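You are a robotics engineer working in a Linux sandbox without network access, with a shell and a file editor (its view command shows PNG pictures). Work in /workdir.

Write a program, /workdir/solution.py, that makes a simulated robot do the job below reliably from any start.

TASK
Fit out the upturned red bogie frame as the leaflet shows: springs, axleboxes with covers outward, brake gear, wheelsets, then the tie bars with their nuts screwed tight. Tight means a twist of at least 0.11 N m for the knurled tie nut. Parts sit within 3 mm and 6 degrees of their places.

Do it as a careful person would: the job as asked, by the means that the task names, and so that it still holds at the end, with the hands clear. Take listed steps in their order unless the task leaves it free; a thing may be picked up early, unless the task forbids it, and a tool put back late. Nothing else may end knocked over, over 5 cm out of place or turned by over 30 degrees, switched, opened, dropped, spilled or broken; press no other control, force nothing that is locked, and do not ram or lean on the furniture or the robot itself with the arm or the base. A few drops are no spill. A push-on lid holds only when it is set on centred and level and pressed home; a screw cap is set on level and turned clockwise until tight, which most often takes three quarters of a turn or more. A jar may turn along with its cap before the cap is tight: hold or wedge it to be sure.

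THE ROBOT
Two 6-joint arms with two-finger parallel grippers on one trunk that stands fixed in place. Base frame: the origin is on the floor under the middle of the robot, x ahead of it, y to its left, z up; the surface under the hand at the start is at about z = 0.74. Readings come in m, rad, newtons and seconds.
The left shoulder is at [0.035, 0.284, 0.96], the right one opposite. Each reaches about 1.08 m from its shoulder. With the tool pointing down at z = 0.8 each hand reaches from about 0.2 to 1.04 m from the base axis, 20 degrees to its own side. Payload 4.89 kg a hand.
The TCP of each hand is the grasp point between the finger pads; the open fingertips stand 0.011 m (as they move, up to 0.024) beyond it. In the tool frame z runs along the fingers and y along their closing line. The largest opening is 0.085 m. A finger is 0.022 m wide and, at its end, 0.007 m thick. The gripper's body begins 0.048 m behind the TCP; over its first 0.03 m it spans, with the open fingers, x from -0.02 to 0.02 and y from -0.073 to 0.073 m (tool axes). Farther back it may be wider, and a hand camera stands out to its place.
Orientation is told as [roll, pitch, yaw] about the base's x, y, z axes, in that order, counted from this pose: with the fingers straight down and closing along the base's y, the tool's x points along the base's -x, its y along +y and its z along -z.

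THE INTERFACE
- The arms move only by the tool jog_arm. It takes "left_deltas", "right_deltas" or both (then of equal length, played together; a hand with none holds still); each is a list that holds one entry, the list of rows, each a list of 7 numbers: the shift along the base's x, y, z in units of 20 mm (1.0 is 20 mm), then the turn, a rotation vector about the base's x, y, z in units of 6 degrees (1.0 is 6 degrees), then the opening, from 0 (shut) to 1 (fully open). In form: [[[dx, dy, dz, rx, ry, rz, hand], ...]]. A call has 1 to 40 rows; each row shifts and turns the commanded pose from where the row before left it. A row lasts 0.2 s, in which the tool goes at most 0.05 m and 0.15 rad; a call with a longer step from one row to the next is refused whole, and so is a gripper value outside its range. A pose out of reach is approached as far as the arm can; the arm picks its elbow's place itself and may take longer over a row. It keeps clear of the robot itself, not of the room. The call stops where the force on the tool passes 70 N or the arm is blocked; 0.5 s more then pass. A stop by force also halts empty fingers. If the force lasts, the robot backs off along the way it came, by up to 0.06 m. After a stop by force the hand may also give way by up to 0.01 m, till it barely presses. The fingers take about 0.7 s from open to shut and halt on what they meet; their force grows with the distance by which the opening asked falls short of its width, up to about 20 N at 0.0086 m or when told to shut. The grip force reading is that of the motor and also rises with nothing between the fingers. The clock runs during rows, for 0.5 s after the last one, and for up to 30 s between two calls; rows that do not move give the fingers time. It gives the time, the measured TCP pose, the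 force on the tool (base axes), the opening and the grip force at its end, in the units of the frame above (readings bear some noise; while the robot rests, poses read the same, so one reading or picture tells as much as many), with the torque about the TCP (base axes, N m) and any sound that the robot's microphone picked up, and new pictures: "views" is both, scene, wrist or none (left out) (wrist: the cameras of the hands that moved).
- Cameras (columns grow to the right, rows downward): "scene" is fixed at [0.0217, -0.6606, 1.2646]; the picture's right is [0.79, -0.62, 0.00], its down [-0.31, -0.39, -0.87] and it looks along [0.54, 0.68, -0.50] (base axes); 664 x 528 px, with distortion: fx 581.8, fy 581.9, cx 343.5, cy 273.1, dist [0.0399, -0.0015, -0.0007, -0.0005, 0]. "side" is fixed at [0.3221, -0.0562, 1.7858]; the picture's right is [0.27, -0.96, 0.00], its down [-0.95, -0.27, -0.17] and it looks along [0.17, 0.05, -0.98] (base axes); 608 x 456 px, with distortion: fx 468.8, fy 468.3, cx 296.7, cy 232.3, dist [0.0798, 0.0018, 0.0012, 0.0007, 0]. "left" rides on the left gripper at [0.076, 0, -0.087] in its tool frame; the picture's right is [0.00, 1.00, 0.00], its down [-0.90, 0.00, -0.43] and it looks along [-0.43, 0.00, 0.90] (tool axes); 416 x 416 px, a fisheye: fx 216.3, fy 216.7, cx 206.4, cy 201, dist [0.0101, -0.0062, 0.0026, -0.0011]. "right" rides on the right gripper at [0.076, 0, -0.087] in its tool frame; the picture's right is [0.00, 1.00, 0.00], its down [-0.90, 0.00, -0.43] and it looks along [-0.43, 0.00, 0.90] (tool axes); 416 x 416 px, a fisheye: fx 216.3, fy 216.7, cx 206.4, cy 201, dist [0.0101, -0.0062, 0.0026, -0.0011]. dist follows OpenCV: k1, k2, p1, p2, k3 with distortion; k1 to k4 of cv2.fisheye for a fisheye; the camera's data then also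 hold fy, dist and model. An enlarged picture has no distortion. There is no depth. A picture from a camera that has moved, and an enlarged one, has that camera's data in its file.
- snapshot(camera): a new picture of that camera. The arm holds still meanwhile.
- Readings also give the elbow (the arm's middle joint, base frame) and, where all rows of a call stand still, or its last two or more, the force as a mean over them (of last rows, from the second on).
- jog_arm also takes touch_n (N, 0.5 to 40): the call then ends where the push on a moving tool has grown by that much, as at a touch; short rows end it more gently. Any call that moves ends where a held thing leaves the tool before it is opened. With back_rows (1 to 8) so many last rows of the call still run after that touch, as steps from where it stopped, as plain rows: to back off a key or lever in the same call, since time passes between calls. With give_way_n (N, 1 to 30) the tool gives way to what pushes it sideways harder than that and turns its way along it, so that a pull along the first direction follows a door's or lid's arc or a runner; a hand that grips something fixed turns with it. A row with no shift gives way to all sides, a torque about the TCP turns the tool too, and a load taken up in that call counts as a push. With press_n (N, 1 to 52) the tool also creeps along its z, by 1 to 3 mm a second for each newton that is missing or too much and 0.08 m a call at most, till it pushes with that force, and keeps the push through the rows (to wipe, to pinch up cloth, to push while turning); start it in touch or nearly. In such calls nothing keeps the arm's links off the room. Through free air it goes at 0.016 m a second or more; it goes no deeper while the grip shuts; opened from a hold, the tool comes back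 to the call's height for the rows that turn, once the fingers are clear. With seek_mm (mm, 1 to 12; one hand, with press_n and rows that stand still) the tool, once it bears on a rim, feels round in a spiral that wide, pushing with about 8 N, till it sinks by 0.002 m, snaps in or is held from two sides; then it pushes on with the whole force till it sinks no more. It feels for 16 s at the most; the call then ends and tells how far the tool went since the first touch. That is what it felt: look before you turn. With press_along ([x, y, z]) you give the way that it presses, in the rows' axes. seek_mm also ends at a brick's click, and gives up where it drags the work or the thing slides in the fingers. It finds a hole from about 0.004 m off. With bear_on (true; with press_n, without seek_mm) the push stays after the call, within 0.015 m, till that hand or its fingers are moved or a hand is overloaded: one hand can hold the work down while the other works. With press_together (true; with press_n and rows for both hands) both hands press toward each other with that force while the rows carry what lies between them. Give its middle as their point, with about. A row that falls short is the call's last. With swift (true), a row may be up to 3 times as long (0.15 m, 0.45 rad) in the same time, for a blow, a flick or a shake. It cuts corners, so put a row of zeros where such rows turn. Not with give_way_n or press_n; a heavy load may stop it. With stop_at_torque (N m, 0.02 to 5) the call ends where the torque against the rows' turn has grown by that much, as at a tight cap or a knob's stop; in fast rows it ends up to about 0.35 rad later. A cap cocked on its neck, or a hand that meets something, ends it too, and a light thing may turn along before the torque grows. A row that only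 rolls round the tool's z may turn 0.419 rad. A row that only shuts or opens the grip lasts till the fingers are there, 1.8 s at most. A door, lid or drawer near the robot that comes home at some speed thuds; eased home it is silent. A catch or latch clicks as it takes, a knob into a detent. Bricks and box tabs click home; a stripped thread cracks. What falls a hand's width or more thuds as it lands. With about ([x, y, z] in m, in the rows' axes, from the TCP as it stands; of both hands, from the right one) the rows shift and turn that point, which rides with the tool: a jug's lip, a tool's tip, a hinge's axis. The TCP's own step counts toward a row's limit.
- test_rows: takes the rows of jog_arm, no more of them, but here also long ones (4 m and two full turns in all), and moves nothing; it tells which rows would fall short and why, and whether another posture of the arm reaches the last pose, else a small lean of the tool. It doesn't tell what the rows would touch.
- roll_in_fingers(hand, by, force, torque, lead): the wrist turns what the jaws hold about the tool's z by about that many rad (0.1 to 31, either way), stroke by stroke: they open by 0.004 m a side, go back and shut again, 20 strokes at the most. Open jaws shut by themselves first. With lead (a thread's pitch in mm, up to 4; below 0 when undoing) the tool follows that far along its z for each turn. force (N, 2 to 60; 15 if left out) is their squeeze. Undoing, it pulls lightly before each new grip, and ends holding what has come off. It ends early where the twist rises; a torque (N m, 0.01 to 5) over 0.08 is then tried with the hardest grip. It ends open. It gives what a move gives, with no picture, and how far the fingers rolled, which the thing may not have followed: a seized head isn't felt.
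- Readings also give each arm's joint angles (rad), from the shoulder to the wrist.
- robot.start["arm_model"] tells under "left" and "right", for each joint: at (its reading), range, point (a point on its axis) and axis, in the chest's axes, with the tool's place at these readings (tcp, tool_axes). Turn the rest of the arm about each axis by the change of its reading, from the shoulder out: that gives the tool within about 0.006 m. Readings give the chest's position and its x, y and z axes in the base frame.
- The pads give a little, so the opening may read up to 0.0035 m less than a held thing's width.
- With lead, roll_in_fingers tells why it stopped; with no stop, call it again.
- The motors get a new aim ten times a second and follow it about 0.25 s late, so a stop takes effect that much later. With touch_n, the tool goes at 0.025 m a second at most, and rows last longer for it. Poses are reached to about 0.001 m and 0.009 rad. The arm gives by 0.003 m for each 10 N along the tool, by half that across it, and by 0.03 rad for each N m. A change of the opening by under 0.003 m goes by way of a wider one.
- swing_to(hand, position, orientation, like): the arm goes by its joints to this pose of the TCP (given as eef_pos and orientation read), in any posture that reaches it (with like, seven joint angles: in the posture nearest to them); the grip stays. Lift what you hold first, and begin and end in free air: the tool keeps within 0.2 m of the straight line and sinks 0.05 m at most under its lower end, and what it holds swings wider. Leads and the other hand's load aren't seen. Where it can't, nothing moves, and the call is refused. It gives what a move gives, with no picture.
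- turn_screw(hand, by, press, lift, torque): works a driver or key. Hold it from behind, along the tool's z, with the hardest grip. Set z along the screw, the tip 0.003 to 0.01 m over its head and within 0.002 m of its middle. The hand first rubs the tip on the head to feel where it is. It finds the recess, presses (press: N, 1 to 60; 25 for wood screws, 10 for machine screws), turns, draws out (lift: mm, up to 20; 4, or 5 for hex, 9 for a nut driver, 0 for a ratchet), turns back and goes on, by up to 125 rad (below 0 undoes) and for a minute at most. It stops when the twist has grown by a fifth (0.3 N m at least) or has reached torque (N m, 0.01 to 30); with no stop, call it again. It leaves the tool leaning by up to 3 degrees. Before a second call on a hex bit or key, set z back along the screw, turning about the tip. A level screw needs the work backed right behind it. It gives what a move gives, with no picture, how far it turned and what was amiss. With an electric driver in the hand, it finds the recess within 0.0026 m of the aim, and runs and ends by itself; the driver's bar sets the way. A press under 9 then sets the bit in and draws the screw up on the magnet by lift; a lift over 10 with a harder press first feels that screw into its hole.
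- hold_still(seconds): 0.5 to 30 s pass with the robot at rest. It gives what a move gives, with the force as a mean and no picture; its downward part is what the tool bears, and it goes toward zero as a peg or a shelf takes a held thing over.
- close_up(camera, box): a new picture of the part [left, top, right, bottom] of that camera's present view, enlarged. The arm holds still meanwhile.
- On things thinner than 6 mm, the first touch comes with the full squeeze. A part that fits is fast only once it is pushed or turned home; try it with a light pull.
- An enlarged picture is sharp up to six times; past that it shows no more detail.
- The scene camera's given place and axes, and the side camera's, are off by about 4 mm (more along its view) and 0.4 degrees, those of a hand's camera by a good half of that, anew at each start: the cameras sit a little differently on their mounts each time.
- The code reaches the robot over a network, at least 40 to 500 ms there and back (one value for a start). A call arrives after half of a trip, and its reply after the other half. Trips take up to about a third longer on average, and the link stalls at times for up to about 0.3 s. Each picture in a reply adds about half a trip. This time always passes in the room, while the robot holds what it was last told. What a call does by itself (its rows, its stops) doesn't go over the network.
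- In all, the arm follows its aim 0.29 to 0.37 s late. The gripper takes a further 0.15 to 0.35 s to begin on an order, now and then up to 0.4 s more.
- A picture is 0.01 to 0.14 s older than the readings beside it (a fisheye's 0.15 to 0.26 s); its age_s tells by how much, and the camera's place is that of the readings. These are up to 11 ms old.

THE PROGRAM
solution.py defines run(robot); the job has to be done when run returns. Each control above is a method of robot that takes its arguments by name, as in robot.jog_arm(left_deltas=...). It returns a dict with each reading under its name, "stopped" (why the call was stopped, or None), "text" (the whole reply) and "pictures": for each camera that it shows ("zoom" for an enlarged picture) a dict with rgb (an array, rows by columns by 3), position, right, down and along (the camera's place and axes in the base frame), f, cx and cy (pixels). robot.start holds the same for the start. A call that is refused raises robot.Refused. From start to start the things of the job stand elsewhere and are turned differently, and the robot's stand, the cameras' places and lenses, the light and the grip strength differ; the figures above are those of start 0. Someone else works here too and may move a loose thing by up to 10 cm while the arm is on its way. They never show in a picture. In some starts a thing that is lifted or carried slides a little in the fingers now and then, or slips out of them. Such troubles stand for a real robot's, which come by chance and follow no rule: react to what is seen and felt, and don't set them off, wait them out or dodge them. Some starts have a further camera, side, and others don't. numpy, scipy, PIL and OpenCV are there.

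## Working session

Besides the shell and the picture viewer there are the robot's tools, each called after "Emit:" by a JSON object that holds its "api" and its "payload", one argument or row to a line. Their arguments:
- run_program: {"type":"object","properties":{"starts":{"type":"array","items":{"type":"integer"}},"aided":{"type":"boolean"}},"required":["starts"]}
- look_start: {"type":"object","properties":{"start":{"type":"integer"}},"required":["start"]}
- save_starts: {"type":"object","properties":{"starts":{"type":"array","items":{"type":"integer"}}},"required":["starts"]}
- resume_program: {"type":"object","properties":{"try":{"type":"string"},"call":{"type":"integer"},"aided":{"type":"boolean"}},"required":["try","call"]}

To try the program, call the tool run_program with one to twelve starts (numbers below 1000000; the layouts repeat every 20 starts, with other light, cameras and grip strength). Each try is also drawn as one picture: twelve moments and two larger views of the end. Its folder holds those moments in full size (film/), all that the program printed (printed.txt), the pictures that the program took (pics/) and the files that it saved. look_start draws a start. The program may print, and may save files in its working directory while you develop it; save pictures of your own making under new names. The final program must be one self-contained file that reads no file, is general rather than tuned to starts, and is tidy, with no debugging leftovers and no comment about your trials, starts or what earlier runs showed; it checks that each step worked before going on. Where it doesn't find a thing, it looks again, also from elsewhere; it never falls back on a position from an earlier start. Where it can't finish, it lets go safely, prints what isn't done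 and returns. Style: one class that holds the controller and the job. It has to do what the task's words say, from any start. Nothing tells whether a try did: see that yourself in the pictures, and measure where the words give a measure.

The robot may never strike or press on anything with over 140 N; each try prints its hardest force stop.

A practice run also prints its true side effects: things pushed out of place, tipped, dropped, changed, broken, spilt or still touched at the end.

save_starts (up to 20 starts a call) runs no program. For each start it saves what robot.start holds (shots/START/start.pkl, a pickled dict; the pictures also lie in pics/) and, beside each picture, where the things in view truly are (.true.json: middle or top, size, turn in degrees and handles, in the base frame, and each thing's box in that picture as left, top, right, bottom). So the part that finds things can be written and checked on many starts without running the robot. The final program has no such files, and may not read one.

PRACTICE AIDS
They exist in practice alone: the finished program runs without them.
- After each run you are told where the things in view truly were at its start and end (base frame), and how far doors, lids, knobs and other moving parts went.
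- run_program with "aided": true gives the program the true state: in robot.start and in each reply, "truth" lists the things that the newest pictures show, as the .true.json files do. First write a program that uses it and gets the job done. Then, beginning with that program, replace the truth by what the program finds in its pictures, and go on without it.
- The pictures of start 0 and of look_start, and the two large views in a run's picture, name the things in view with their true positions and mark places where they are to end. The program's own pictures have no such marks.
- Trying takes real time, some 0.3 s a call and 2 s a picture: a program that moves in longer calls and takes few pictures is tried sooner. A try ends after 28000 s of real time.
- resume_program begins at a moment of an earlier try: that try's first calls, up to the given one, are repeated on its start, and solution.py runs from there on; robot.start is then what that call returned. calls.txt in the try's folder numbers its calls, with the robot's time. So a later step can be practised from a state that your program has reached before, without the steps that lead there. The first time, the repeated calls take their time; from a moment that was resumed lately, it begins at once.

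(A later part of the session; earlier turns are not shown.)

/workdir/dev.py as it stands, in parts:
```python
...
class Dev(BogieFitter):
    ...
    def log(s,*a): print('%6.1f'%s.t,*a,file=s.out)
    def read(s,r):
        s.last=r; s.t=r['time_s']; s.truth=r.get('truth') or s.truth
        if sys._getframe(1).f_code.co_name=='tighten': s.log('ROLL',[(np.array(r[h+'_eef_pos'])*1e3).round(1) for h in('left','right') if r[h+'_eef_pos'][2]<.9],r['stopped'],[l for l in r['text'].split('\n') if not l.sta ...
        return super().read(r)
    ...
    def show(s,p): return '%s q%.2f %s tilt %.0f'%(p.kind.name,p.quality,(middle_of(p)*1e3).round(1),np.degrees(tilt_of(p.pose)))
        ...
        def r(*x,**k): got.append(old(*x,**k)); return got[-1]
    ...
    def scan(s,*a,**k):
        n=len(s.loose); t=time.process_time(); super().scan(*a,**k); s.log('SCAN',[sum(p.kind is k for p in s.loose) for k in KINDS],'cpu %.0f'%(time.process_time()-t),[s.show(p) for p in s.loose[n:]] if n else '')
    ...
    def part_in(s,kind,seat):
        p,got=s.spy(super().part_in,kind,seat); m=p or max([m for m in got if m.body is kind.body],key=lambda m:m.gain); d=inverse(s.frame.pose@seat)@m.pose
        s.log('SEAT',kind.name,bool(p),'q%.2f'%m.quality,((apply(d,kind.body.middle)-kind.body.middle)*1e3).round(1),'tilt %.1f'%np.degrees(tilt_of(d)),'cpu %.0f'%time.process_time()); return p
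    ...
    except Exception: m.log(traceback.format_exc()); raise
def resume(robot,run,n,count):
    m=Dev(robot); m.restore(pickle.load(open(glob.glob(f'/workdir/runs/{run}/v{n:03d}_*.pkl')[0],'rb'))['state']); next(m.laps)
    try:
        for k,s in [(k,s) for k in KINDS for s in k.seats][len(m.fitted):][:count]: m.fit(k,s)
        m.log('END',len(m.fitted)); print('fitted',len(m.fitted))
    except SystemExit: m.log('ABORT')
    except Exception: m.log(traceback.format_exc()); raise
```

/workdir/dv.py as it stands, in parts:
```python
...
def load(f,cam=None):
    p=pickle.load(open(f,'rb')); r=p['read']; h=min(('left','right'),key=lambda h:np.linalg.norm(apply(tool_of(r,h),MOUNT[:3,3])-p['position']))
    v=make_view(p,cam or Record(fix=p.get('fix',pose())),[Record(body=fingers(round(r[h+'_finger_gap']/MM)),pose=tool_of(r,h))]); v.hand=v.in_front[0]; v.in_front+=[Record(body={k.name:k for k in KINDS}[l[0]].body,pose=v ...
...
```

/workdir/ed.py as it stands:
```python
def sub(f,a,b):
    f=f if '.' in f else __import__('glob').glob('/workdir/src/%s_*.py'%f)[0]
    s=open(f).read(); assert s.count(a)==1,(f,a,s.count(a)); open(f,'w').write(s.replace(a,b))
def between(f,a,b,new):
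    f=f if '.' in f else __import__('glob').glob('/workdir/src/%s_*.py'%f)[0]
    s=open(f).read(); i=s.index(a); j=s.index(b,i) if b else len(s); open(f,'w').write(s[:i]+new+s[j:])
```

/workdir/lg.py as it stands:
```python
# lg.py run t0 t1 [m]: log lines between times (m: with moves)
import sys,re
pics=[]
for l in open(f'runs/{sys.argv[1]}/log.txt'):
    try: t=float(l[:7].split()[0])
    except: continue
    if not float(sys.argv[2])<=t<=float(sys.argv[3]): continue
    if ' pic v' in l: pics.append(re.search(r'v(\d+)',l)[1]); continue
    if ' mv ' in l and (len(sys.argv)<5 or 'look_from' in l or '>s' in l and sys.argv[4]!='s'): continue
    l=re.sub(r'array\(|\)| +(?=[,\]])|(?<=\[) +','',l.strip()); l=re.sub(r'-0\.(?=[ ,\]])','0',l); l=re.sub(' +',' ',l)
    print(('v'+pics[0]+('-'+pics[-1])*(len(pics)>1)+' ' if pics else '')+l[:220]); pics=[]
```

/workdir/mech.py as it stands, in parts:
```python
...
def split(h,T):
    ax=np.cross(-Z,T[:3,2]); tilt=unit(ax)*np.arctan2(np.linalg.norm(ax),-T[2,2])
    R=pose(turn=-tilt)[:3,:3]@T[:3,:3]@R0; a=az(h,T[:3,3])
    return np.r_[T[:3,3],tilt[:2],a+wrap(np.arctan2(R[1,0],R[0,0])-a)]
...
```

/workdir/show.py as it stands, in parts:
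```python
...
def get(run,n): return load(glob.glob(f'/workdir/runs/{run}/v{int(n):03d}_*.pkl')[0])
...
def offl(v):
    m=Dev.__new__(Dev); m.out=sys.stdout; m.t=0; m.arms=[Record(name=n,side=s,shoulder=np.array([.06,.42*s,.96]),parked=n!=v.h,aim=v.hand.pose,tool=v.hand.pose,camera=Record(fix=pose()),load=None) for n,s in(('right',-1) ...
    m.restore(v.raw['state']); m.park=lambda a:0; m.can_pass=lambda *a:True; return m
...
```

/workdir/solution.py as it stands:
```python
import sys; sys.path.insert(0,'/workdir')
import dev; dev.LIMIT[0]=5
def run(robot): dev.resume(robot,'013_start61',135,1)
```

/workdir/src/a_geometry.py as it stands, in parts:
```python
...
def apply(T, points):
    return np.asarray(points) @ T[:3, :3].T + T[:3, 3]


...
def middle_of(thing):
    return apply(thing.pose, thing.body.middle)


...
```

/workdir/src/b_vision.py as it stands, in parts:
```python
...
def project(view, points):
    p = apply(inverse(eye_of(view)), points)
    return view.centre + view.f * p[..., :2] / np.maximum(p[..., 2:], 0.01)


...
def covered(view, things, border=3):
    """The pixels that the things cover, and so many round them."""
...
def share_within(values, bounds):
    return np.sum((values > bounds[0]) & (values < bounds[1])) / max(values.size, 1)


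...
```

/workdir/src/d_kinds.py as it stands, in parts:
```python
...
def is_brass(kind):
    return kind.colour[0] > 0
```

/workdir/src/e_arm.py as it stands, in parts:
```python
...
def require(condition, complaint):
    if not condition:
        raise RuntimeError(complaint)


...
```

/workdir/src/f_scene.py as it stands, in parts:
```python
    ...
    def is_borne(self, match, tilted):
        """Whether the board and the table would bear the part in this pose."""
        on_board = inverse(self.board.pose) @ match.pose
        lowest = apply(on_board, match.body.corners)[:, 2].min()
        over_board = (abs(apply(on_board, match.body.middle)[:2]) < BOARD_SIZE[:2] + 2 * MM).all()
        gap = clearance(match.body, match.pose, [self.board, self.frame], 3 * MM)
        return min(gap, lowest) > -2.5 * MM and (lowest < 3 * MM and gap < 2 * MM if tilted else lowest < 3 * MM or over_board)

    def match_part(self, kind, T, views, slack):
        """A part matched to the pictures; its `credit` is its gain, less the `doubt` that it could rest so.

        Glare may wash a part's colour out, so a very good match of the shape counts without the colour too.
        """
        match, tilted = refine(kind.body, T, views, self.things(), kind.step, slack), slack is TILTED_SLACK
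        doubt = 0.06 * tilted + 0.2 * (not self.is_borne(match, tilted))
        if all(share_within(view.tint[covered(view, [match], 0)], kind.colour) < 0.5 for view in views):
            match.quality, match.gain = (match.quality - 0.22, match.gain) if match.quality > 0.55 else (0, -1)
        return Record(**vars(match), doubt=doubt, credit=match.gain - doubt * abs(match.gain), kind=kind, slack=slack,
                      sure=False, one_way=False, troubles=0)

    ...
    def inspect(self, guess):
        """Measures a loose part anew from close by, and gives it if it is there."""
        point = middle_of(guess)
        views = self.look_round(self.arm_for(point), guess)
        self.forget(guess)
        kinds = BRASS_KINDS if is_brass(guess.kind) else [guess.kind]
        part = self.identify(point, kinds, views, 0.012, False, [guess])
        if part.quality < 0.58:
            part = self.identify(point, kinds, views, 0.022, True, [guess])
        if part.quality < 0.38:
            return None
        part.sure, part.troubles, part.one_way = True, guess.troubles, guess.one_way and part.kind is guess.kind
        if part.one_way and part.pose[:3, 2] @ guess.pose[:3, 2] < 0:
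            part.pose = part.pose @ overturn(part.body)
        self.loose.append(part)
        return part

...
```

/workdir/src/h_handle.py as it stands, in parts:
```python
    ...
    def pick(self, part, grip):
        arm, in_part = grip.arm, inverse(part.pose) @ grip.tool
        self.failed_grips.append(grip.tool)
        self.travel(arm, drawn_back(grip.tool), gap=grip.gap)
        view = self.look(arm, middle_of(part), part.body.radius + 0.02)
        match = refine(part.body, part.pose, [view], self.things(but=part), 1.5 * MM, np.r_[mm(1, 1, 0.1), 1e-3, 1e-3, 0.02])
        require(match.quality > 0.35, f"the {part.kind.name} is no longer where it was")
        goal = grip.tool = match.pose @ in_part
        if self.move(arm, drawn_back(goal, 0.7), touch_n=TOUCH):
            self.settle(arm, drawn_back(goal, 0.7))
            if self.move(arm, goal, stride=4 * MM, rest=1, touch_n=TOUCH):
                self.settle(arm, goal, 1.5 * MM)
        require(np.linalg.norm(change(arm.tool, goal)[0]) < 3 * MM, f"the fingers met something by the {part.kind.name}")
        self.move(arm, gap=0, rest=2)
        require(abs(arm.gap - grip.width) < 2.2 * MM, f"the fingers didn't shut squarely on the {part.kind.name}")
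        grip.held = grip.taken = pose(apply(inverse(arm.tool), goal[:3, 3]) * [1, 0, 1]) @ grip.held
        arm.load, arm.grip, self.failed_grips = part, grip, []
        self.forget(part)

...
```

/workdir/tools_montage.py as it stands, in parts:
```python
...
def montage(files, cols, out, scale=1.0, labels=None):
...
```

Emit:
{"api": "resume_program", "payload": {
  "try": "013_start61",
  "call": 593
}}

```text
start 61: the program crashed; ended at 1001 s after 2 calls; force stops 0; side effects: none; picture: runs/014_start61/film.png
truly, at the start (base frame, m): bogie frame middle [0.563, 0.121, 0.791], turned -84.0 degrees; yellow coil spring middle [0.583, -0.205, 0.758], turned -23.0 degrees; bronze axlebox middle [0.552, -0.293, 0.759], turned -45.0 degrees; yellow coil spring middle [0.713, -0.093, 0.758], turned -105.0 degrees; bronze axlebox middle [0.738, -0.265, 0.759], turned 20.0 degrees; yellow coil spring middle [0.438, -0.339, 0.749], turned 127.0 degrees; bronze axlebox middle [0.475, -0.153, 0.759], turned -33.0 degrees; yellow coil spring middle [0.615, -0.27, 0.758], turned 132.0 degrees; bronze axlebox middle [0.472, -0.297, 0.759], turned -6.0 degrees; wheelset middle [0.55, 0.414, 0.78], turned -90.0 degrees; tie bar middle [0.692, 0.1, 0.757], turned -90.0 degrees; blue brake beam middle [0.764, 0.25, 0.761], turned 33.0 degrees; wheelset middle [0.55, 0.314, 0.78], turned -90.0 degrees; tie bar middle [0.783, -0.017, 0.754], turned 99.0 degrees; blue brake beam middle [0.742, 0.427, 0.761], turned -92.0 degrees; brass brake link middle [0.745, -0.219, 0.754], turned 162.0 degrees
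truly, at the end (base frame, m): bogie frame middle [0.563, 0.121, 0.791], turned -84.0 degrees; yellow coil spring middle [0.621, 0.183, 0.784], turned -107.0 degrees; bronze axlebox middle [0.492, 0.168, 0.803], turned -84.0 degrees; yellow coil spring middle [0.505, 0.06, 0.784], turned -18.0 degrees; bronze axlebox middle [0.504, 0.06, 0.803], turned -84.0 degrees; yellow coil spring middle [0.493, 0.168, 0.784], turned 138.0 degrees; bronze axlebox middle [0.634, 0.073, 0.803], turned 96.0 degrees; yellow coil spring middle [0.633, 0.074, 0.784], turned 43.0 degrees; bronze axlebox middle [0.623, 0.183, 0.803], turned 96.0 degrees; wheelset middle [0.558, 0.175, 0.808], turned -84.0 degrees; tie bar middle [0.627, 0.128, 0.823], turned -84.0 degrees; blue brake beam middle [0.561, 0.139, 0.809], turned 96.0 degrees; wheelset middle [0.569, 0.067, 0.808], turned -84.0 degrees; tie bar middle [0.811, -0.016, 0.747], turned 96.0 degrees; blue brake beam middle [0.565, 0.104, 0.809], turned -84.0 degrees; brass brake link middle [0.563, 0.122, 0.814], turned 96.0 degrees
Traceback (most recent call last):
  File "solution.py", line 3, in run
    def run(robot): dev.resume(robot,'013_start61',135,1)
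                    ~~~~~~~~~~^^^^^^^^^^^^^^^^^^^^^^^^^^^
  File "/workdir/dev.py", line 89, in resume
    for k,s in [(k,s) for k in KINDS for s in k.seats][len(m.fitted):][:count]: m.fit(k,s)
                                                                                ~~~~~^^^^^
  File "SRC", line 1251, in fit
    self.bring(kind, seat)
    ~~~~~~~~~~^^^^^^^^^^^^
  File "SRC", line 1212, in bring
    part = self.wanted = self.find(kind)
                         ~~~~~~~~~^^^^^^
  File "SRC", line 957, in find
    part = self.inspect(min(suspects, key=priority))
  File "SRC", line 934, in inspect
    views = self.look_round(self.arm_for(point), guess)
  File "SRC", line 758, in look_round
    return [self.look_from(arm, middle, radius + 0.03, *stands[k]) for k in sorted([first, first + 2], key=turns.item)]
            ~~~~~~~~~~~~~~^^^^^^^^^^^^^^^^^^^^^^^^^^^^^^^^^^^^^^^^
  File "SRC", line 747, in look_from
    return self.look(arm, target, half)
           ~~~~~~~~~^^^^^^^^^^^^^^^^^^^
  File "/workdir/dev.py", line 25, in look
    v=super().look(arm,target,half); f=sys._getframe(1)
  File "SRC", line 734, in look
    lens = self.robot.start["pictures"][arm.name]
           ~~~~~~~~~~~~~~~~~~~~~~~~~~~~^^^^^^^^^^
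KeyError: 'right'
```

```bash
cd /workdir && ls shots | head -3 && python - <<'E'
from ed import *
sub('dev.py',"""def resume(robot,run,n,count):
""","""def resume(robot,run,n,count):
    robot.start['pictures']=pickle.load(open('/workdir/shots/1/start.pkl','rb'))['pictures']
""")
import pickle; print(pickle.load(open('/workdir/shots/1/start.pkl','rb'))['pictures'].keys())
E
cat tmp/r1.txt
```

```text
0
1
10
dict_keys(['scene', 'right', 'left', 'side'])
79 scan [4, 5, 2, 1, 2, 2, 5] minq 48 34 52 65 42 58 33 | insp ring 74 ebox 68 beam 56 link 83 lset 60  bar 58 nut 81 none 0 16 | seat ring 67 ebox 74 beam 60 link 77 lset 48  bar 52 nut 80 none 0 | stands 0.5
61 scan [5, 4, 2, 1, 2, 2, 5] minq 41 48 57 61 48 46 34 | insp ring 72 nut 80 ebox 69 beam 61 link 82 lset 63  bar 43 0 | seat ring 66 ebox 72 none 28 beam 62 link 73 lset 58  bar 55 | stands 0.58
74 scan [5, 4, 2, 1, 2, 2, 7] minq 41 55 67 65 42 67 34 | insp ring 72 ebox 58 beam 64 link 79 lset 63  bar 62 nut 73 0 | seat ring 71 ebox 75 beam 58 link 75 lset 63  bar 59 nut 75 | stands 0.45
66 scan [5, 4, 2, 1, 2, 2, 6] minq 47 52 52 70 48 46 38 | insp ring 76 ebox 69 beam 60 link 80 lset 62  bar 55 nut 75 none 0 1 | seat ring 71 none 11 ebox 71 beam 58 link 81 lset 55  bar 56 nut 77 | stands 0.54
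64 scan [7, 4, 2, 1, 2, 2, 6] minq 36 47 53 70 40 55 35 | insp ring 73 ebox 65 none 0 beam 60 link 81 lset 60  bar 58 nut 80 2 | seat none 28 ring 70 ebox 67 beam 59 link 81 lset 51  bar 55 nut 77 | stands 0.29
70 scan [3, 4, 2, 1, 2, 2, 9] minq 44 28 41 72 59 61 34 | insp ring 78 none 0 ebox 71 beam 52 link 82 lset 58  bar 56 nut 80 2 | seat ring 73 none 0 ebox 72 beam 59 link 77 lset 55  bar 49 nut 76 | stands 0.41
75 scan [5, 4, 2, 1, 2, 2, 8] minq 36 27 52 72 41 65 34 | insp ring 71 ebox 65 nut 68 link 78 none 0 beam 59 lset 62  bar 62 6 | seat ring 72 ebox 73 none 19 beam 63 link 72 lset 59  bar 54 nut 75 | stands 0.53
76 scan [7, 4, 2, 1, 2, 2, 6] minq 39 49 45 71 31 53 33 | insp ring 71 none 0 ebox 68 beam 54 link 81 lset 56  bar 57 nut 79 1 | seat ring 68 none 0 ebox 70 beam 58 link 72 lset 48  bar 51 nut 76 | stands 0.38
69 scan [4, 5, 2, 1, 2, 2, 4] minq 39 28 55 64 51 61 56 | insp ring 75 none 0 ebox 69 beam 55 link 79 lset 62  bar 63 nut 74 1 | seat ring 69 none 0 ebox 73 beam 66 link 79 lset 64  bar 57 nut 76 | stands 0.46
71 scan [4, 6, 2, 1, 2, 2, 6] minq 46 29 57 77 35 55 34 | insp ring 67 none 0 ebox 75 beam 63 link 70 lset 62  bar 61 nut 78 4 | seat ring 73 none 0 ebox 77 beam 67 link 75 lset 60  bar 57 nut 75 | stands 0.55
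```

Emit:
{"api": "resume_program", "payload": {
  "try": "013_start61",
  "call": 593
}}

```text
start 61: the program ran to its end; ended at 1164 s after 90 calls; force stops 0; side effects: none; picture: runs/015_start61/film.png
truly, at the start (base frame, m): bogie frame middle [0.563, 0.121, 0.791], turned -84.0 degrees; yellow coil spring middle [0.583, -0.205, 0.758], turned -23.0 degrees; bronze axlebox middle [0.552, -0.293, 0.759], turned -45.0 degrees; yellow coil spring middle [0.713, -0.093, 0.758], turned -105.0 degrees; bronze axlebox middle [0.738, -0.265, 0.759], turned 20.0 degrees; yellow coil spring middle [0.438, -0.339, 0.749], turned 127.0 degrees; bronze axlebox middle [0.475, -0.153, 0.759], turned -33.0 degrees; yellow coil spring middle [0.615, -0.27, 0.758], turned 132.0 degrees; bronze axlebox middle [0.472, -0.297, 0.759], turned -6.0 degrees; wheelset middle [0.55, 0.414, 0.78], turned -90.0 degrees; tie bar middle [0.692, 0.1, 0.757], turned -90.0 degrees; blue brake beam middle [0.764, 0.25, 0.761], turned 33.0 degrees; wheelset middle [0.55, 0.314, 0.78], turned -90.0 degrees; tie bar middle [0.783, -0.017, 0.754], turned 99.0 degrees; blue brake beam middle [0.742, 0.427, 0.761], turned -92.0 degrees; brass brake link middle [0.745, -0.219, 0.754], turned 162.0 degrees
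truly, at the end (base frame, m): bogie frame middle [0.563, 0.121, 0.791], turned -84.0 degrees; bronze axlebox middle [0.492, 0.168, 0.803], turned -84.0 degrees; yellow coil spring middle [0.505, 0.06, 0.784], turned -18.0 degrees; bronze axlebox middle [0.504, 0.06, 0.803], turned -84.0 degrees; yellow coil spring middle [0.493, 0.168, 0.784], turned 138.0 degrees; bronze axlebox middle [0.623, 0.183, 0.803], turned 96.0 degrees; wheelset middle [0.558, 0.175, 0.808], turned -84.0 degrees; tie bar middle [0.627, 0.128, 0.823], turned -84.0 degrees; blue brake beam middle [0.561, 0.139, 0.809], turned 96.0 degrees; wheelset middle [0.569, 0.067, 0.808], turned -84.0 degrees; tie bar middle [0.499, 0.115, 0.823], turned -84.0 degrees; blue brake beam middle [0.565, 0.104, 0.809], turned -84.0 degrees; brass brake link middle [0.563, 0.122, 0.814], turned 96.0 degrees; knurled tie nut middle [0.58, -0.062, 0.755], turned -164.0 degrees; knurled tie nut middle [0.425, -0.061, 0.746], turned -172.0 degrees; knurled tie nut middle [0.7, -0.217, 0.755], turned -95.0 degrees
1064 Trying again: the tie bar is no longer where it was.
fitted 15
```

```bash
cd /workdir && python - <<'E'
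from ed import *
sub('f','''        if all(share_within(view.tint[covered(view, [match], 0)], kind.colour) < 0.5 for view in views):
            match.quality, match.gain = (match.quality - 0.22, match.gain) if match.quality > 0.55 else (0, -1)
''','''        coloured = max(share_within(view.tint[covered(view, [match], 0)], kind.colour) for view in views)
        if coloured < 0.5 and match.quality < 0.66:
            match.quality, match.gain = 0, -1
''')
E
python lg.py 015_start61 0 2000 | grep -v "plan.*None" | cut -c1-170; cat > t24.py <<'E'
from show import *
for run in sys.argv[1:]:
    F=sorted(glob.glob(f'runs/{run}/v*.pkl')); V=[load(f) for f in F if 'survey' in f][:10]; first=load([f for f in F if 'inspect' in f][0]); m=offl(first); m.log=lambda *a:0; old=m.loose; m.loose=[]; m.fixtures=m.fixtures[:1]; t=time.process_time(); m.scan(V,False)
    print(run[9:],[sum(p.kind is k for p in m.loose) for k in KINDS],'cpu %.0f'%(time.process_time()-t),[m.show(p) for p in m.loose if min(np.linalg.norm(middle_of(p)-middle_of(o)) for o in old)>.01],flush=True)
E
pkill -f t18.py; export OMP_NUM_THREADS=1; python t24.py 013_start{79,61,74,66,64,70} > tmp/r1.txt & python t24.py 013_start{75,76,69,71,72} 012_start43; wait; cat tmp/r1.txt
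```

```text
v001-002 1005.3 ident tie bar q0.51 [811.7 -15.9 747.1] tilt 87
1005.3 ident tie bar q0.44 [810.5 -16.2 746.7] tilt 96
1005.3 plan tie bar ('right', [0, 0, 0.11], [0, 0., -1.57], [12.1, 0., 15.6], 'gap 76 margin 7.0' cpu 0.0
1005.3 plan tie bar ('right', [0.95, 0., -1.57], [-0.73, 0, -1.57], [-6.9, 0., 20.2], 'gap 74 margin 2.5' cpu 0.2
v003 1029.7 pregrasp tie bar q0.57 [0.1 0.2 0.] [0 0 -0.1]
v004-005 1056.4 ident tie bar q0.44 [630.7 -111.8 756.6] tilt 81
1056.4 ident tie bar q0.45 [630.8 -110.4 756.1] tilt 96
1056.4 plan tie bar ('right', [0.95, 0., -1.57], [-0.65, 0.33, -2.03], [-6.9, 0., 20.2], 'gap 74 margin 2.5' cpu 0.2
v006 1063.7 pregrasp tie bar q0.33 [-0.2 0.3 0.] [0. 0. 0]
1063.7 !! Trying again: the tie bar is no longer where it was.
v007-008 1076.0 ident tie bar q0.45 [630.1 -111.9 759.6] tilt 74
1076.0 ident tie bar q0.45 [630.1 -111.9 759.6] tilt 74
v009-010 1084.0 stands True q0.63 [0.3 -0.5] 0.05
1084.0 SEAT tie bar False q0.20 [-0.5 1.9 10.7] tilt 7.9 cpu 15
v011-012 1092.0 ident tie bar q0.44 [631.1 -112.6 757.6] tilt 78
1092.0 ident tie bar q0.44 [631.1 -112.6 757.6] tilt 78
1092.0 plan tie bar ('right', [0.6, -0.01, 1.58], [-0.68, 0.34, 1.11], [-2.1, 0, 20.2], 'gap 74 margin 2.5' cpu 0.1
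v013 1108.9 pregrasp tie bar q0.39 [0.1 0.3 0.1] [0 0. -1.3]
v014-015 1132.5 ident tie bar q0.52 [601.4 -230.6 757.2] tilt 0
1132.5 ident tie bar q0.52 [601.4 -230.6 757.2] tilt 0
1132.5 plan tie bar ('right', [0., 0, -0.46], [0, 0, -1.46], [0., 0., 23.9], 'gap 28 margin 7.0' cpu 0.1
v016 1143.5 pregrasp tie bar q0.50 [-0.1 0.2 0.] [0 0 0.]
v017-018 1147.4 held tie bar q0.46 [-0.2 0.2 2.1] [0. 0.1 0]
1147.4 stands True q0.71 [0.1 0.1] 0.02
1152.8 DEPTH tie bar 0 0.9
v019-020 1164.2 stands True q0.70 [0.3 -0.4] -0.03
1164.2 SEAT tie bar True q0.51 [0 0 0.] tilt 0.0 cpu 19
1164.2 END 15
75 [4, 4, 2, 1, 2, 2, 5] cpu 35 ['nut q0.76 [ 448.6 -377.3  758. ] tilt 13', 'axlebox q0.27 [ 445.8 -342.   766.9] tilt 32']
76 [5, 4, 2, 1, 2, 2, 3] cpu 31 []
69 [4, 5, 2, 1, 2, 2, 4] cpu 23 ['axlebox q0.28 [636.  224.3 758.7] tilt 0']
71 [4, 6, 2, 1, 2, 2, 4] cpu 39 ['axlebox q0.38 [ 364.4 -358.3  751.3] tilt 24']
72 [4, 6, 2, 1, 2, 2, 4] cpu 73 ['axlebox q0.31 [ 551.8 -392.4  759.3] tilt 0']
43 [4, 6, 2, 1, 2, 2, 4] cpu 35 ['nut q0.80 [ 320.2 -236.3  745.9] tilt 0', 'axlebox q0.32 [ 314.7 -358.6  751.2] tilt 22', 'axlebox q0.34 [ 348.3 -292.8  766.9] tilt 22']
79 [4, 5, 2, 1, 2, 2, 4] cpu 36 ['nut q0.83 [318.2  70.4 745.6] tilt 0', 'axlebox q0.34 [ 318.2 -358.4  748. ] tilt 32']
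61 [5, 4, 2, 1, 2, 2, 3] cpu 33 []
74 [4, 4, 2, 1, 2, 2, 4] cpu 30 []
66 [5, 4, 2, 1, 2, 2, 4] cpu 31 ['spring q0.69 [448.1 -28.9 757.8] tilt 12']
64 [5, 5, 2, 1, 2, 2, 4] cpu 42 ['spring q0.68 [498.4  70.7 756.6] tilt 16']
70 [3, 4, 2, 1, 2, 2, 8] cpu 32 ['nut q0.38 [596.5 230.4 756.2] tilt 90']
```

```bash
cd /workdir && grep -h "pregrasp" runs/01[235]_*/log.txt | sed 's/.*pregrasp //; s/brake //; s/tie //' | awk '{print $2,$1}' | sort | head -24 | tr '\n' ';'; echo; python lg.py 013_start75 560 1000 | grep -v "plan.*None\|stands\|held" | cut -c1-150
```

```text
q0.01 axlebox;q0.01 axlebox;q0.01 axlebox;q0.01 axlebox;q0.01 nut;q0.01 spring;q0.01 spring;q0.02 nut;q0.02 spring;q0.02 spring;q0.23 bar;q0.33 bar;q0.39 bar;q0.40 bar;q0.40 bar;q0.41 bar;q0.43 bar;q0.43 bar;q0.45 bar;q0.45 bar;q0.45 wheelset;q0.46 bar;q0.46 bar;q0.46 wheelset;
v073-074 571.7 ident nut q0.84 [659.2 90.4 755.7] tilt 0
v075-076 584.1 ident brake link q0.80 [445.5 -300.7 754.6] tilt 0
v077-078 591.8 ident nut q0.83 [602.8 -270.9 754.8] tilt 0
v079-080 598.8 ident nut q0.85 [511.1 -386.4 746.2] tilt 0
v081-090 635.2 SCAN [0, 6, 2, 1, 2, 2, 4] cpu 15 ['axlebox q0.63 [447.1 -375.9 752.] tilt 90', 'axlebox q0.28 [792.9 -442.7 754.3] tilt 102', 'axlebox
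v091-092 656.3 ident axlebox q0.19 [751.3 -443.6 750.8] tilt 6
656.3 ident axlebox q0.12 [744.4 -445.3 767.1] tilt 100
v093-094 664.1 ident spring q0.24 [674.5 -448.2 746.9] tilt 90
664.1 ident brake link q0.36 [666. -463.8 748.3] tilt 90
v095-096 671.4 ident axlebox q0.13 [711.7 -442.5 750.] tilt 0
671.4 ident axlebox q0.17 [705.8 -445. 753.9] tilt 90
v097-098 679.3 ident axlebox q0.13 [753. -341.3 750.9] tilt 2
679.3 ident axlebox q0.10 [757.1 -325.5 752.2] tilt 90
v099-100 691.4 ident nut q0.27 [798.9 -442.6 748.] tilt 90
691.4 ident nut q0.33 [775.9 -441.7 754.6] tilt 85
v101-102 702.1 ident axlebox q0.77 [447.5 -375.8 752.4] tilt 90
702.1 plan axlebox ('right', [-0.14, -0.04, -1.27], [-0.14, 0, -1.57], [-1.2, 0., 17.5], 'gap 46 margin 2.5' cpu 0.1
702.1 plan axlebox ('right', [0.6, 0., 1.57], [-0.84, 0.48, 1.05], [-0.4, 0, 19.2], 'gap 48 margin 7.0' cpu 0.1
v103 715.7 pregrasp axlebox q0.80 [-0.2 0.2 0] [0. 0 -0.3]
v104-105 738.0 ident axlebox q0.71 [509.2 -190.5 760.7] tilt 90
743.3 plan axlebox ('left', [0.6, 0, -1.57], [0.46, -0.84, 0.5], [0.4, 0., 19.2], 'gap 48 margin 7.0' cpu 0.7
v106 757.4 pregrasp axlebox q0.79 [-0.4 -0.2 0] [0. 0 -0.3]
v107-108 783.8 ident axlebox q0.74 [567.1 -160.4 759.2] tilt 0
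783.8 plan axlebox ('right', [0, 0, -1.07], [0, 0., -1.57], [0, -0.5, 20.1], 'gap 39 margin 7.0' cpu 0.0
v109 787.3 pregrasp axlebox q0.01 [0. 0 0.] [0. 0 0]
787.3 !! Trying again: the axlebox is no longer where it was.
v110-111 798.2 ident axlebox q0.00 [572.3 -148.6 759.1] tilt 0
798.2 ident axlebox q0.00 [551.6 -177.7 762.9] tilt 90
v112-113 808.9 SCAN [0, 1, 2, 1, 2, 2, 4] cpu 1 ['axlebox q0.58 [653.8 -138.6 759.1] tilt 0']
817.0 SEAT axlebox False q0.19 [1. -0.7 1.3] tilt 0.2 cpu 111
v116-117 825.0 ident axlebox q0.65 [654.2 -138.3 758.6] tilt 0
825.0 plan axlebox ('right', [0., 0, -0.8], [0, 0., -1.57], [0, -0.5, 20.1], 'gap 39 margin 7.0' cpu 0.0
v118 834.6 pregrasp axlebox q0.79 [0.2 -0.2 0.] [0 0 0.2]
849.9 DEPTH axlebox 0 -0.0
861.0 SEAT axlebox True q0.73 [0 0.2 0.3] tilt 0.8 cpu 113
v122-123 874.3 ident brake beam q0.68 [425.8 205.4 759.7] tilt 20
874.3 plan brake beam ('left', [0.01, -0.35, 1.31], [0, 0., 0.], [0, -2.3, 13.5], 'gap 26 margin 2.5' cpu 0.1
v124 887.1 pregrasp brake beam q0.65 [-0.3 0. 0] [0 0. 0]
903.8 DEPTH brake beam 0 -0.6
914.5 SEAT brake beam True q0.63 [0.5 -0.4 1.] tilt 0.5 cpu 115
v129-130 922.7 ident brake beam q0.59 [713.9 383.8 761.5] tilt 0
922.7 plan brake beam ('left', [0, 0, 1.17], [0, 0., 0.], [0, 2.2, 15.5], 'gap 28 margin 7.0' cpu 0.1
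v131 942.4 pregrasp brake beam q0.70 [0.5 0.5 0] [0 0. 0.]
958.3 DEPTH brake beam 0 -0.2
969.3 SEAT brake beam True q0.68 [-0.9 0.2 0.3] tilt 0.8 cpu 117
v136-137 980.3 ident brake link q0.78 [445.8 -300.8 754.5] tilt 0
980.3 plan brake link ('right', [0, 0, -0.5], [0, 0., -1.57], [0., 0., 21.1], 'gap 29 margin 7.0' cpu 0.1
v138 992.9 pregrasp brake link q0.92 [-0.1 0.2 0.] [0 0 0.2]
```

```bash
cd /workdir && python - <<'E'
from ed import *
sub('f','if coloured < 0.5 and match.quality < 0.66:','if coloured < 0.5 and (match.quality < 0.66 or kind is SPRING):')
sub('f',"Glare may wash a part's colour out, so","Glare may wash the colour out of a flat face, so")
sub('f','0.2 * (not self.is_borne(match, tilted))','0.3 * (not self.is_borne(match, tilted))')
sub('f','views, 0.012, False, [guess])','views, 0.012, is_brass(guess.kind), [guess])')
sub('f','if part.quality < 0.38:','if part.quality < (0.47 if is_brass(part.kind) else 0.38):')
sub('h','require(match.quality > 0.35, f"the {part.kind.name} is no longer','require(match.quality > 0.25, f"the {part.kind.name} is no longer')
sub('dev.py',"m=p or max([m for m in got if m.body is kind.body],key=lambda m:m.gain)","m=max([m for m in got if m.body is kind.body],key=lambda m:m.gain)")
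E
python lint.py; cat > t25.py <<'E'
# inspect regression: compare with what the run itself found
from show import *
import re
for run in sys.argv[1:]:
    L=open(f'runs/{run}/log.txt').read(); n=0; t=time.process_time(); o=[]
    for a,b,rest in re.findall(r'pic v(\d+)_inspect.*\n(?:.* mv .*\n)+.*pic v(\d+)_inspect.*\n((?:.* ident .*\n)+)',L):
        name,q,p,tl=re.findall(r'ident (.*) q(\S+) \[(.*)\] tilt (\S+)',rest)[-1]; p=np.array(p.split(),float)
        V=[get(run,a),get(run,b)]; m=offl(V[0]); m.log=lambda *a:0; m.look_round=lambda *a:V; g=min(m.loose,key=lambda p:np.linalg.norm(middle_of(p)-V[0].raw['target'])); r=m.inspect(g); n+=1
        if (float(q)>.38)!=bool(r) or r and (r.kind.name!=name or np.linalg.norm(middle_of(r)*1e3-p)>1 or r.quality<float(q)-.04): o.append((a,name,q,p.tolist(),tl,r and m.show(r)))
    print(run[9:],n,'cpu %.1f'%((time.process_time()-t)/n),*o,flush=True)
E
export OMP_NUM_THREADS=1; timeout 560 python t25.py 013_start{79,61,74,66,64} > tmp/r1.txt & timeout 560 python t25.py 013_start{75,76,69,71,70}; wait; cat tmp/r1.txt
```

```text
1284 lines; over 120: 19
75 39 cpu 1.6
76 21 cpu 1.5
69 21 cpu 1.2
71 25 cpu 1.5
70 33 cpu 1.3
79 34 cpu 3.0
61 23 cpu 1.4 ('135', 'tie bar', '0.50', [811.9, -15.2, 747.0], '90', None) ('138', 'tie bar', '0.53', [811.8, -15.3, 747.0], '90', 'tie bar q0.39 [810.  -15.1 749.4] tilt 96') ('142', 'tie bar', '0.51', [812.7, -16.2, 749.8], '74', 'tie bar q0.51 [810.6 -16.1 746.6] tilt 96') ('145', 'tie bar', '0.42', [811.6, -15.4, 747.3], '90', 'tie bar q0.43 [810.6 -15.7 745.9] tilt 96')
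74 20 cpu 1.2
66 26 cpu 1.1
64 26 cpu 1.6
```

```bash
cd /workdir && cat > t26.py <<'E'
from show import *
ims=[];L=[]
for run,n in ('015_start61',4),('015_start61',5),('015_start61',3),('013_start61',136):
    v=get(run,n); T=[T for k,T in get(run,{4:6,5:6,3:3,136:137}[n]).raw['state']['loose'] if k=='tie bar'][0]
    for x in .02,.11:
        p=apply(T,np.array([x,0,.007])); c=project(v,p); r=18*MM*v.f/np.linalg.norm(p-v.given[:3,3]); k=120/r
        ims.append(cv2.warpAffine(v.rgb[...,::-1].copy(),np.array([[k,0,120-k*c[0]],[0,k,120-k*c[1]]]),(240,240),flags=cv2.INTER_CUBIC)); L.append(str(n))
montage(ims,4,'tmp/a.png',1,L)
E
python t26.py
```

```text
(no output)
```

View /workdir/tmp/a.png

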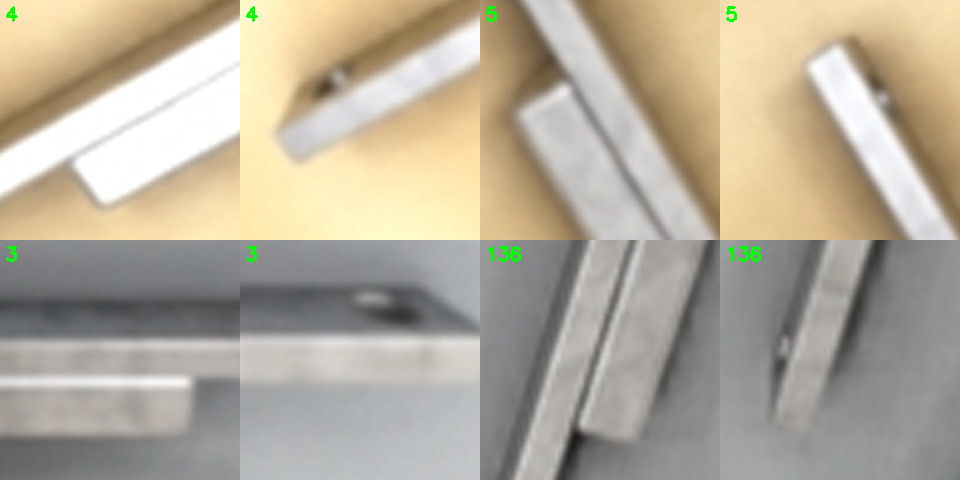

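```bash
cd /workdir && python - <<'E'
from ed import *
sub('f','else 0.38):','else 0.34):')
E
awk 'length>120 {print FILENAME":"FNR": "$0}' src/*.py; cat build.py
```

```text
src/a_geometry.py:155:             near = ((points > other.corners.min(axis=0) - enough) & (points < other.corners.max(axis=0) + enough)).all(1)
src/a_geometry.py:180:     aside = np.sum(points ** 2, axis=1)[:, None] + np.sum(wire.path ** 2, axis=1) - 2 * points @ wire.path.T - ahead ** 2
src/b_vision.py:16:                   f=picture["f"], centre=np.array([picture["cx"], picture["cy"]]), given=pose(picture["position"], axes))
src/b_vision.py:108:     return Record(body=body, pose=T, quality=min(trust @ ways / ways.sum(axis=0)), gain=np.sum(trust - 0.4) * body.pitch)
src/b_vision.py:119:                 cv2.fillConvexPoly(mask, cv2.convexHull((view.centre + view.f * p[:, :2] / p[:, 2:]).astype(np.int32)), 1)
src/b_vision.py:168:             marks = direction * side ** 2 + np.clip(np.round(spot / step).astype(int) + margin, 0, 2 * margin) @ [1, side]
src/c_models.py:27:     return solid([mm(*[[x, side * (y + i * r), z + j * r] for y, z, r in joints for i, j in SIGNS for x in (-half, half)])
src/c_models.py:76: WHEELSET_BODY = solid(rods=[rod(0, 0, *sorted([i * a, i * b]), radius, turn=QUARTER * Y) for i in (-1, 1) for a, b, radius
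src/e_arm.py:33:     return np.r_[T[:3, 3], lean[:2], middle + (np.arctan2(level[1, 0], level[0, 0]) - middle + np.pi) % (2 * np.pi) - np.pi]
src/e_arm.py:207:         return [self.look_from(arm, middle, radius + 0.03, *stands[k]) for k in sorted([first, first + 2], key=turns.item)]
src/f_scene.py:27:             match = self.find_level(FRAME, (x, y, level), heading + np.arange(-QUARTER, QUARTER, 0.06), [view], 0.2, 4 * MM)
src/f_scene.py:80:             match = self.find_level(BOARD, middle + [0.04, 0, -BOARD_SIZE[2]], np.arange(-0.3, 0.3, 0.015), views, 0.12, 4 * MM)
src/f_scene.py:108:         return min(gap, lowest) > -2.5 * MM and (lowest < 3 * MM and gap < 2 * MM if tilted else lowest < 3 * MM or over_board)
src/f_scene.py:132:                      for score, T in sweep(kind.body, ground, poses, views, self.things(), span, kind.step)[:4 if span else 2]]
src/g_plan.py:29:         """Of these poses for the gripped part, the one with most room for the hand and the least lean and turn, if any."""
src/g_plan.py:66:         for x, y, room in sorted(spots, key=lambda spot: np.linalg.norm(spot[:2] - on_board[:2] * [0.3, 0.9]) - 4 * spot[2]):
src/g_plan.py:74:         """A grip that takes the part to a clear spot: upright, else lying so that it can be stood up next, else anyhow."""
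src/h_handle.py:12:         match = refine(part.body, part.pose, [view], self.things(but=part), 1.5 * MM, np.r_[mm(1, 1, 0.1), 1e-3, 1e-3, 0.02])
src/h_handle.py:19:         require(np.linalg.norm(change(arm.tool, goal)[0]) < 3 * MM, f"the fingers met something by the {part.kind.name}")
import glob
open('/workdir/solution.py','w').write(''.join(open(f).read() for f in sorted(glob.glob('/workdir/src/*.py'))))
```

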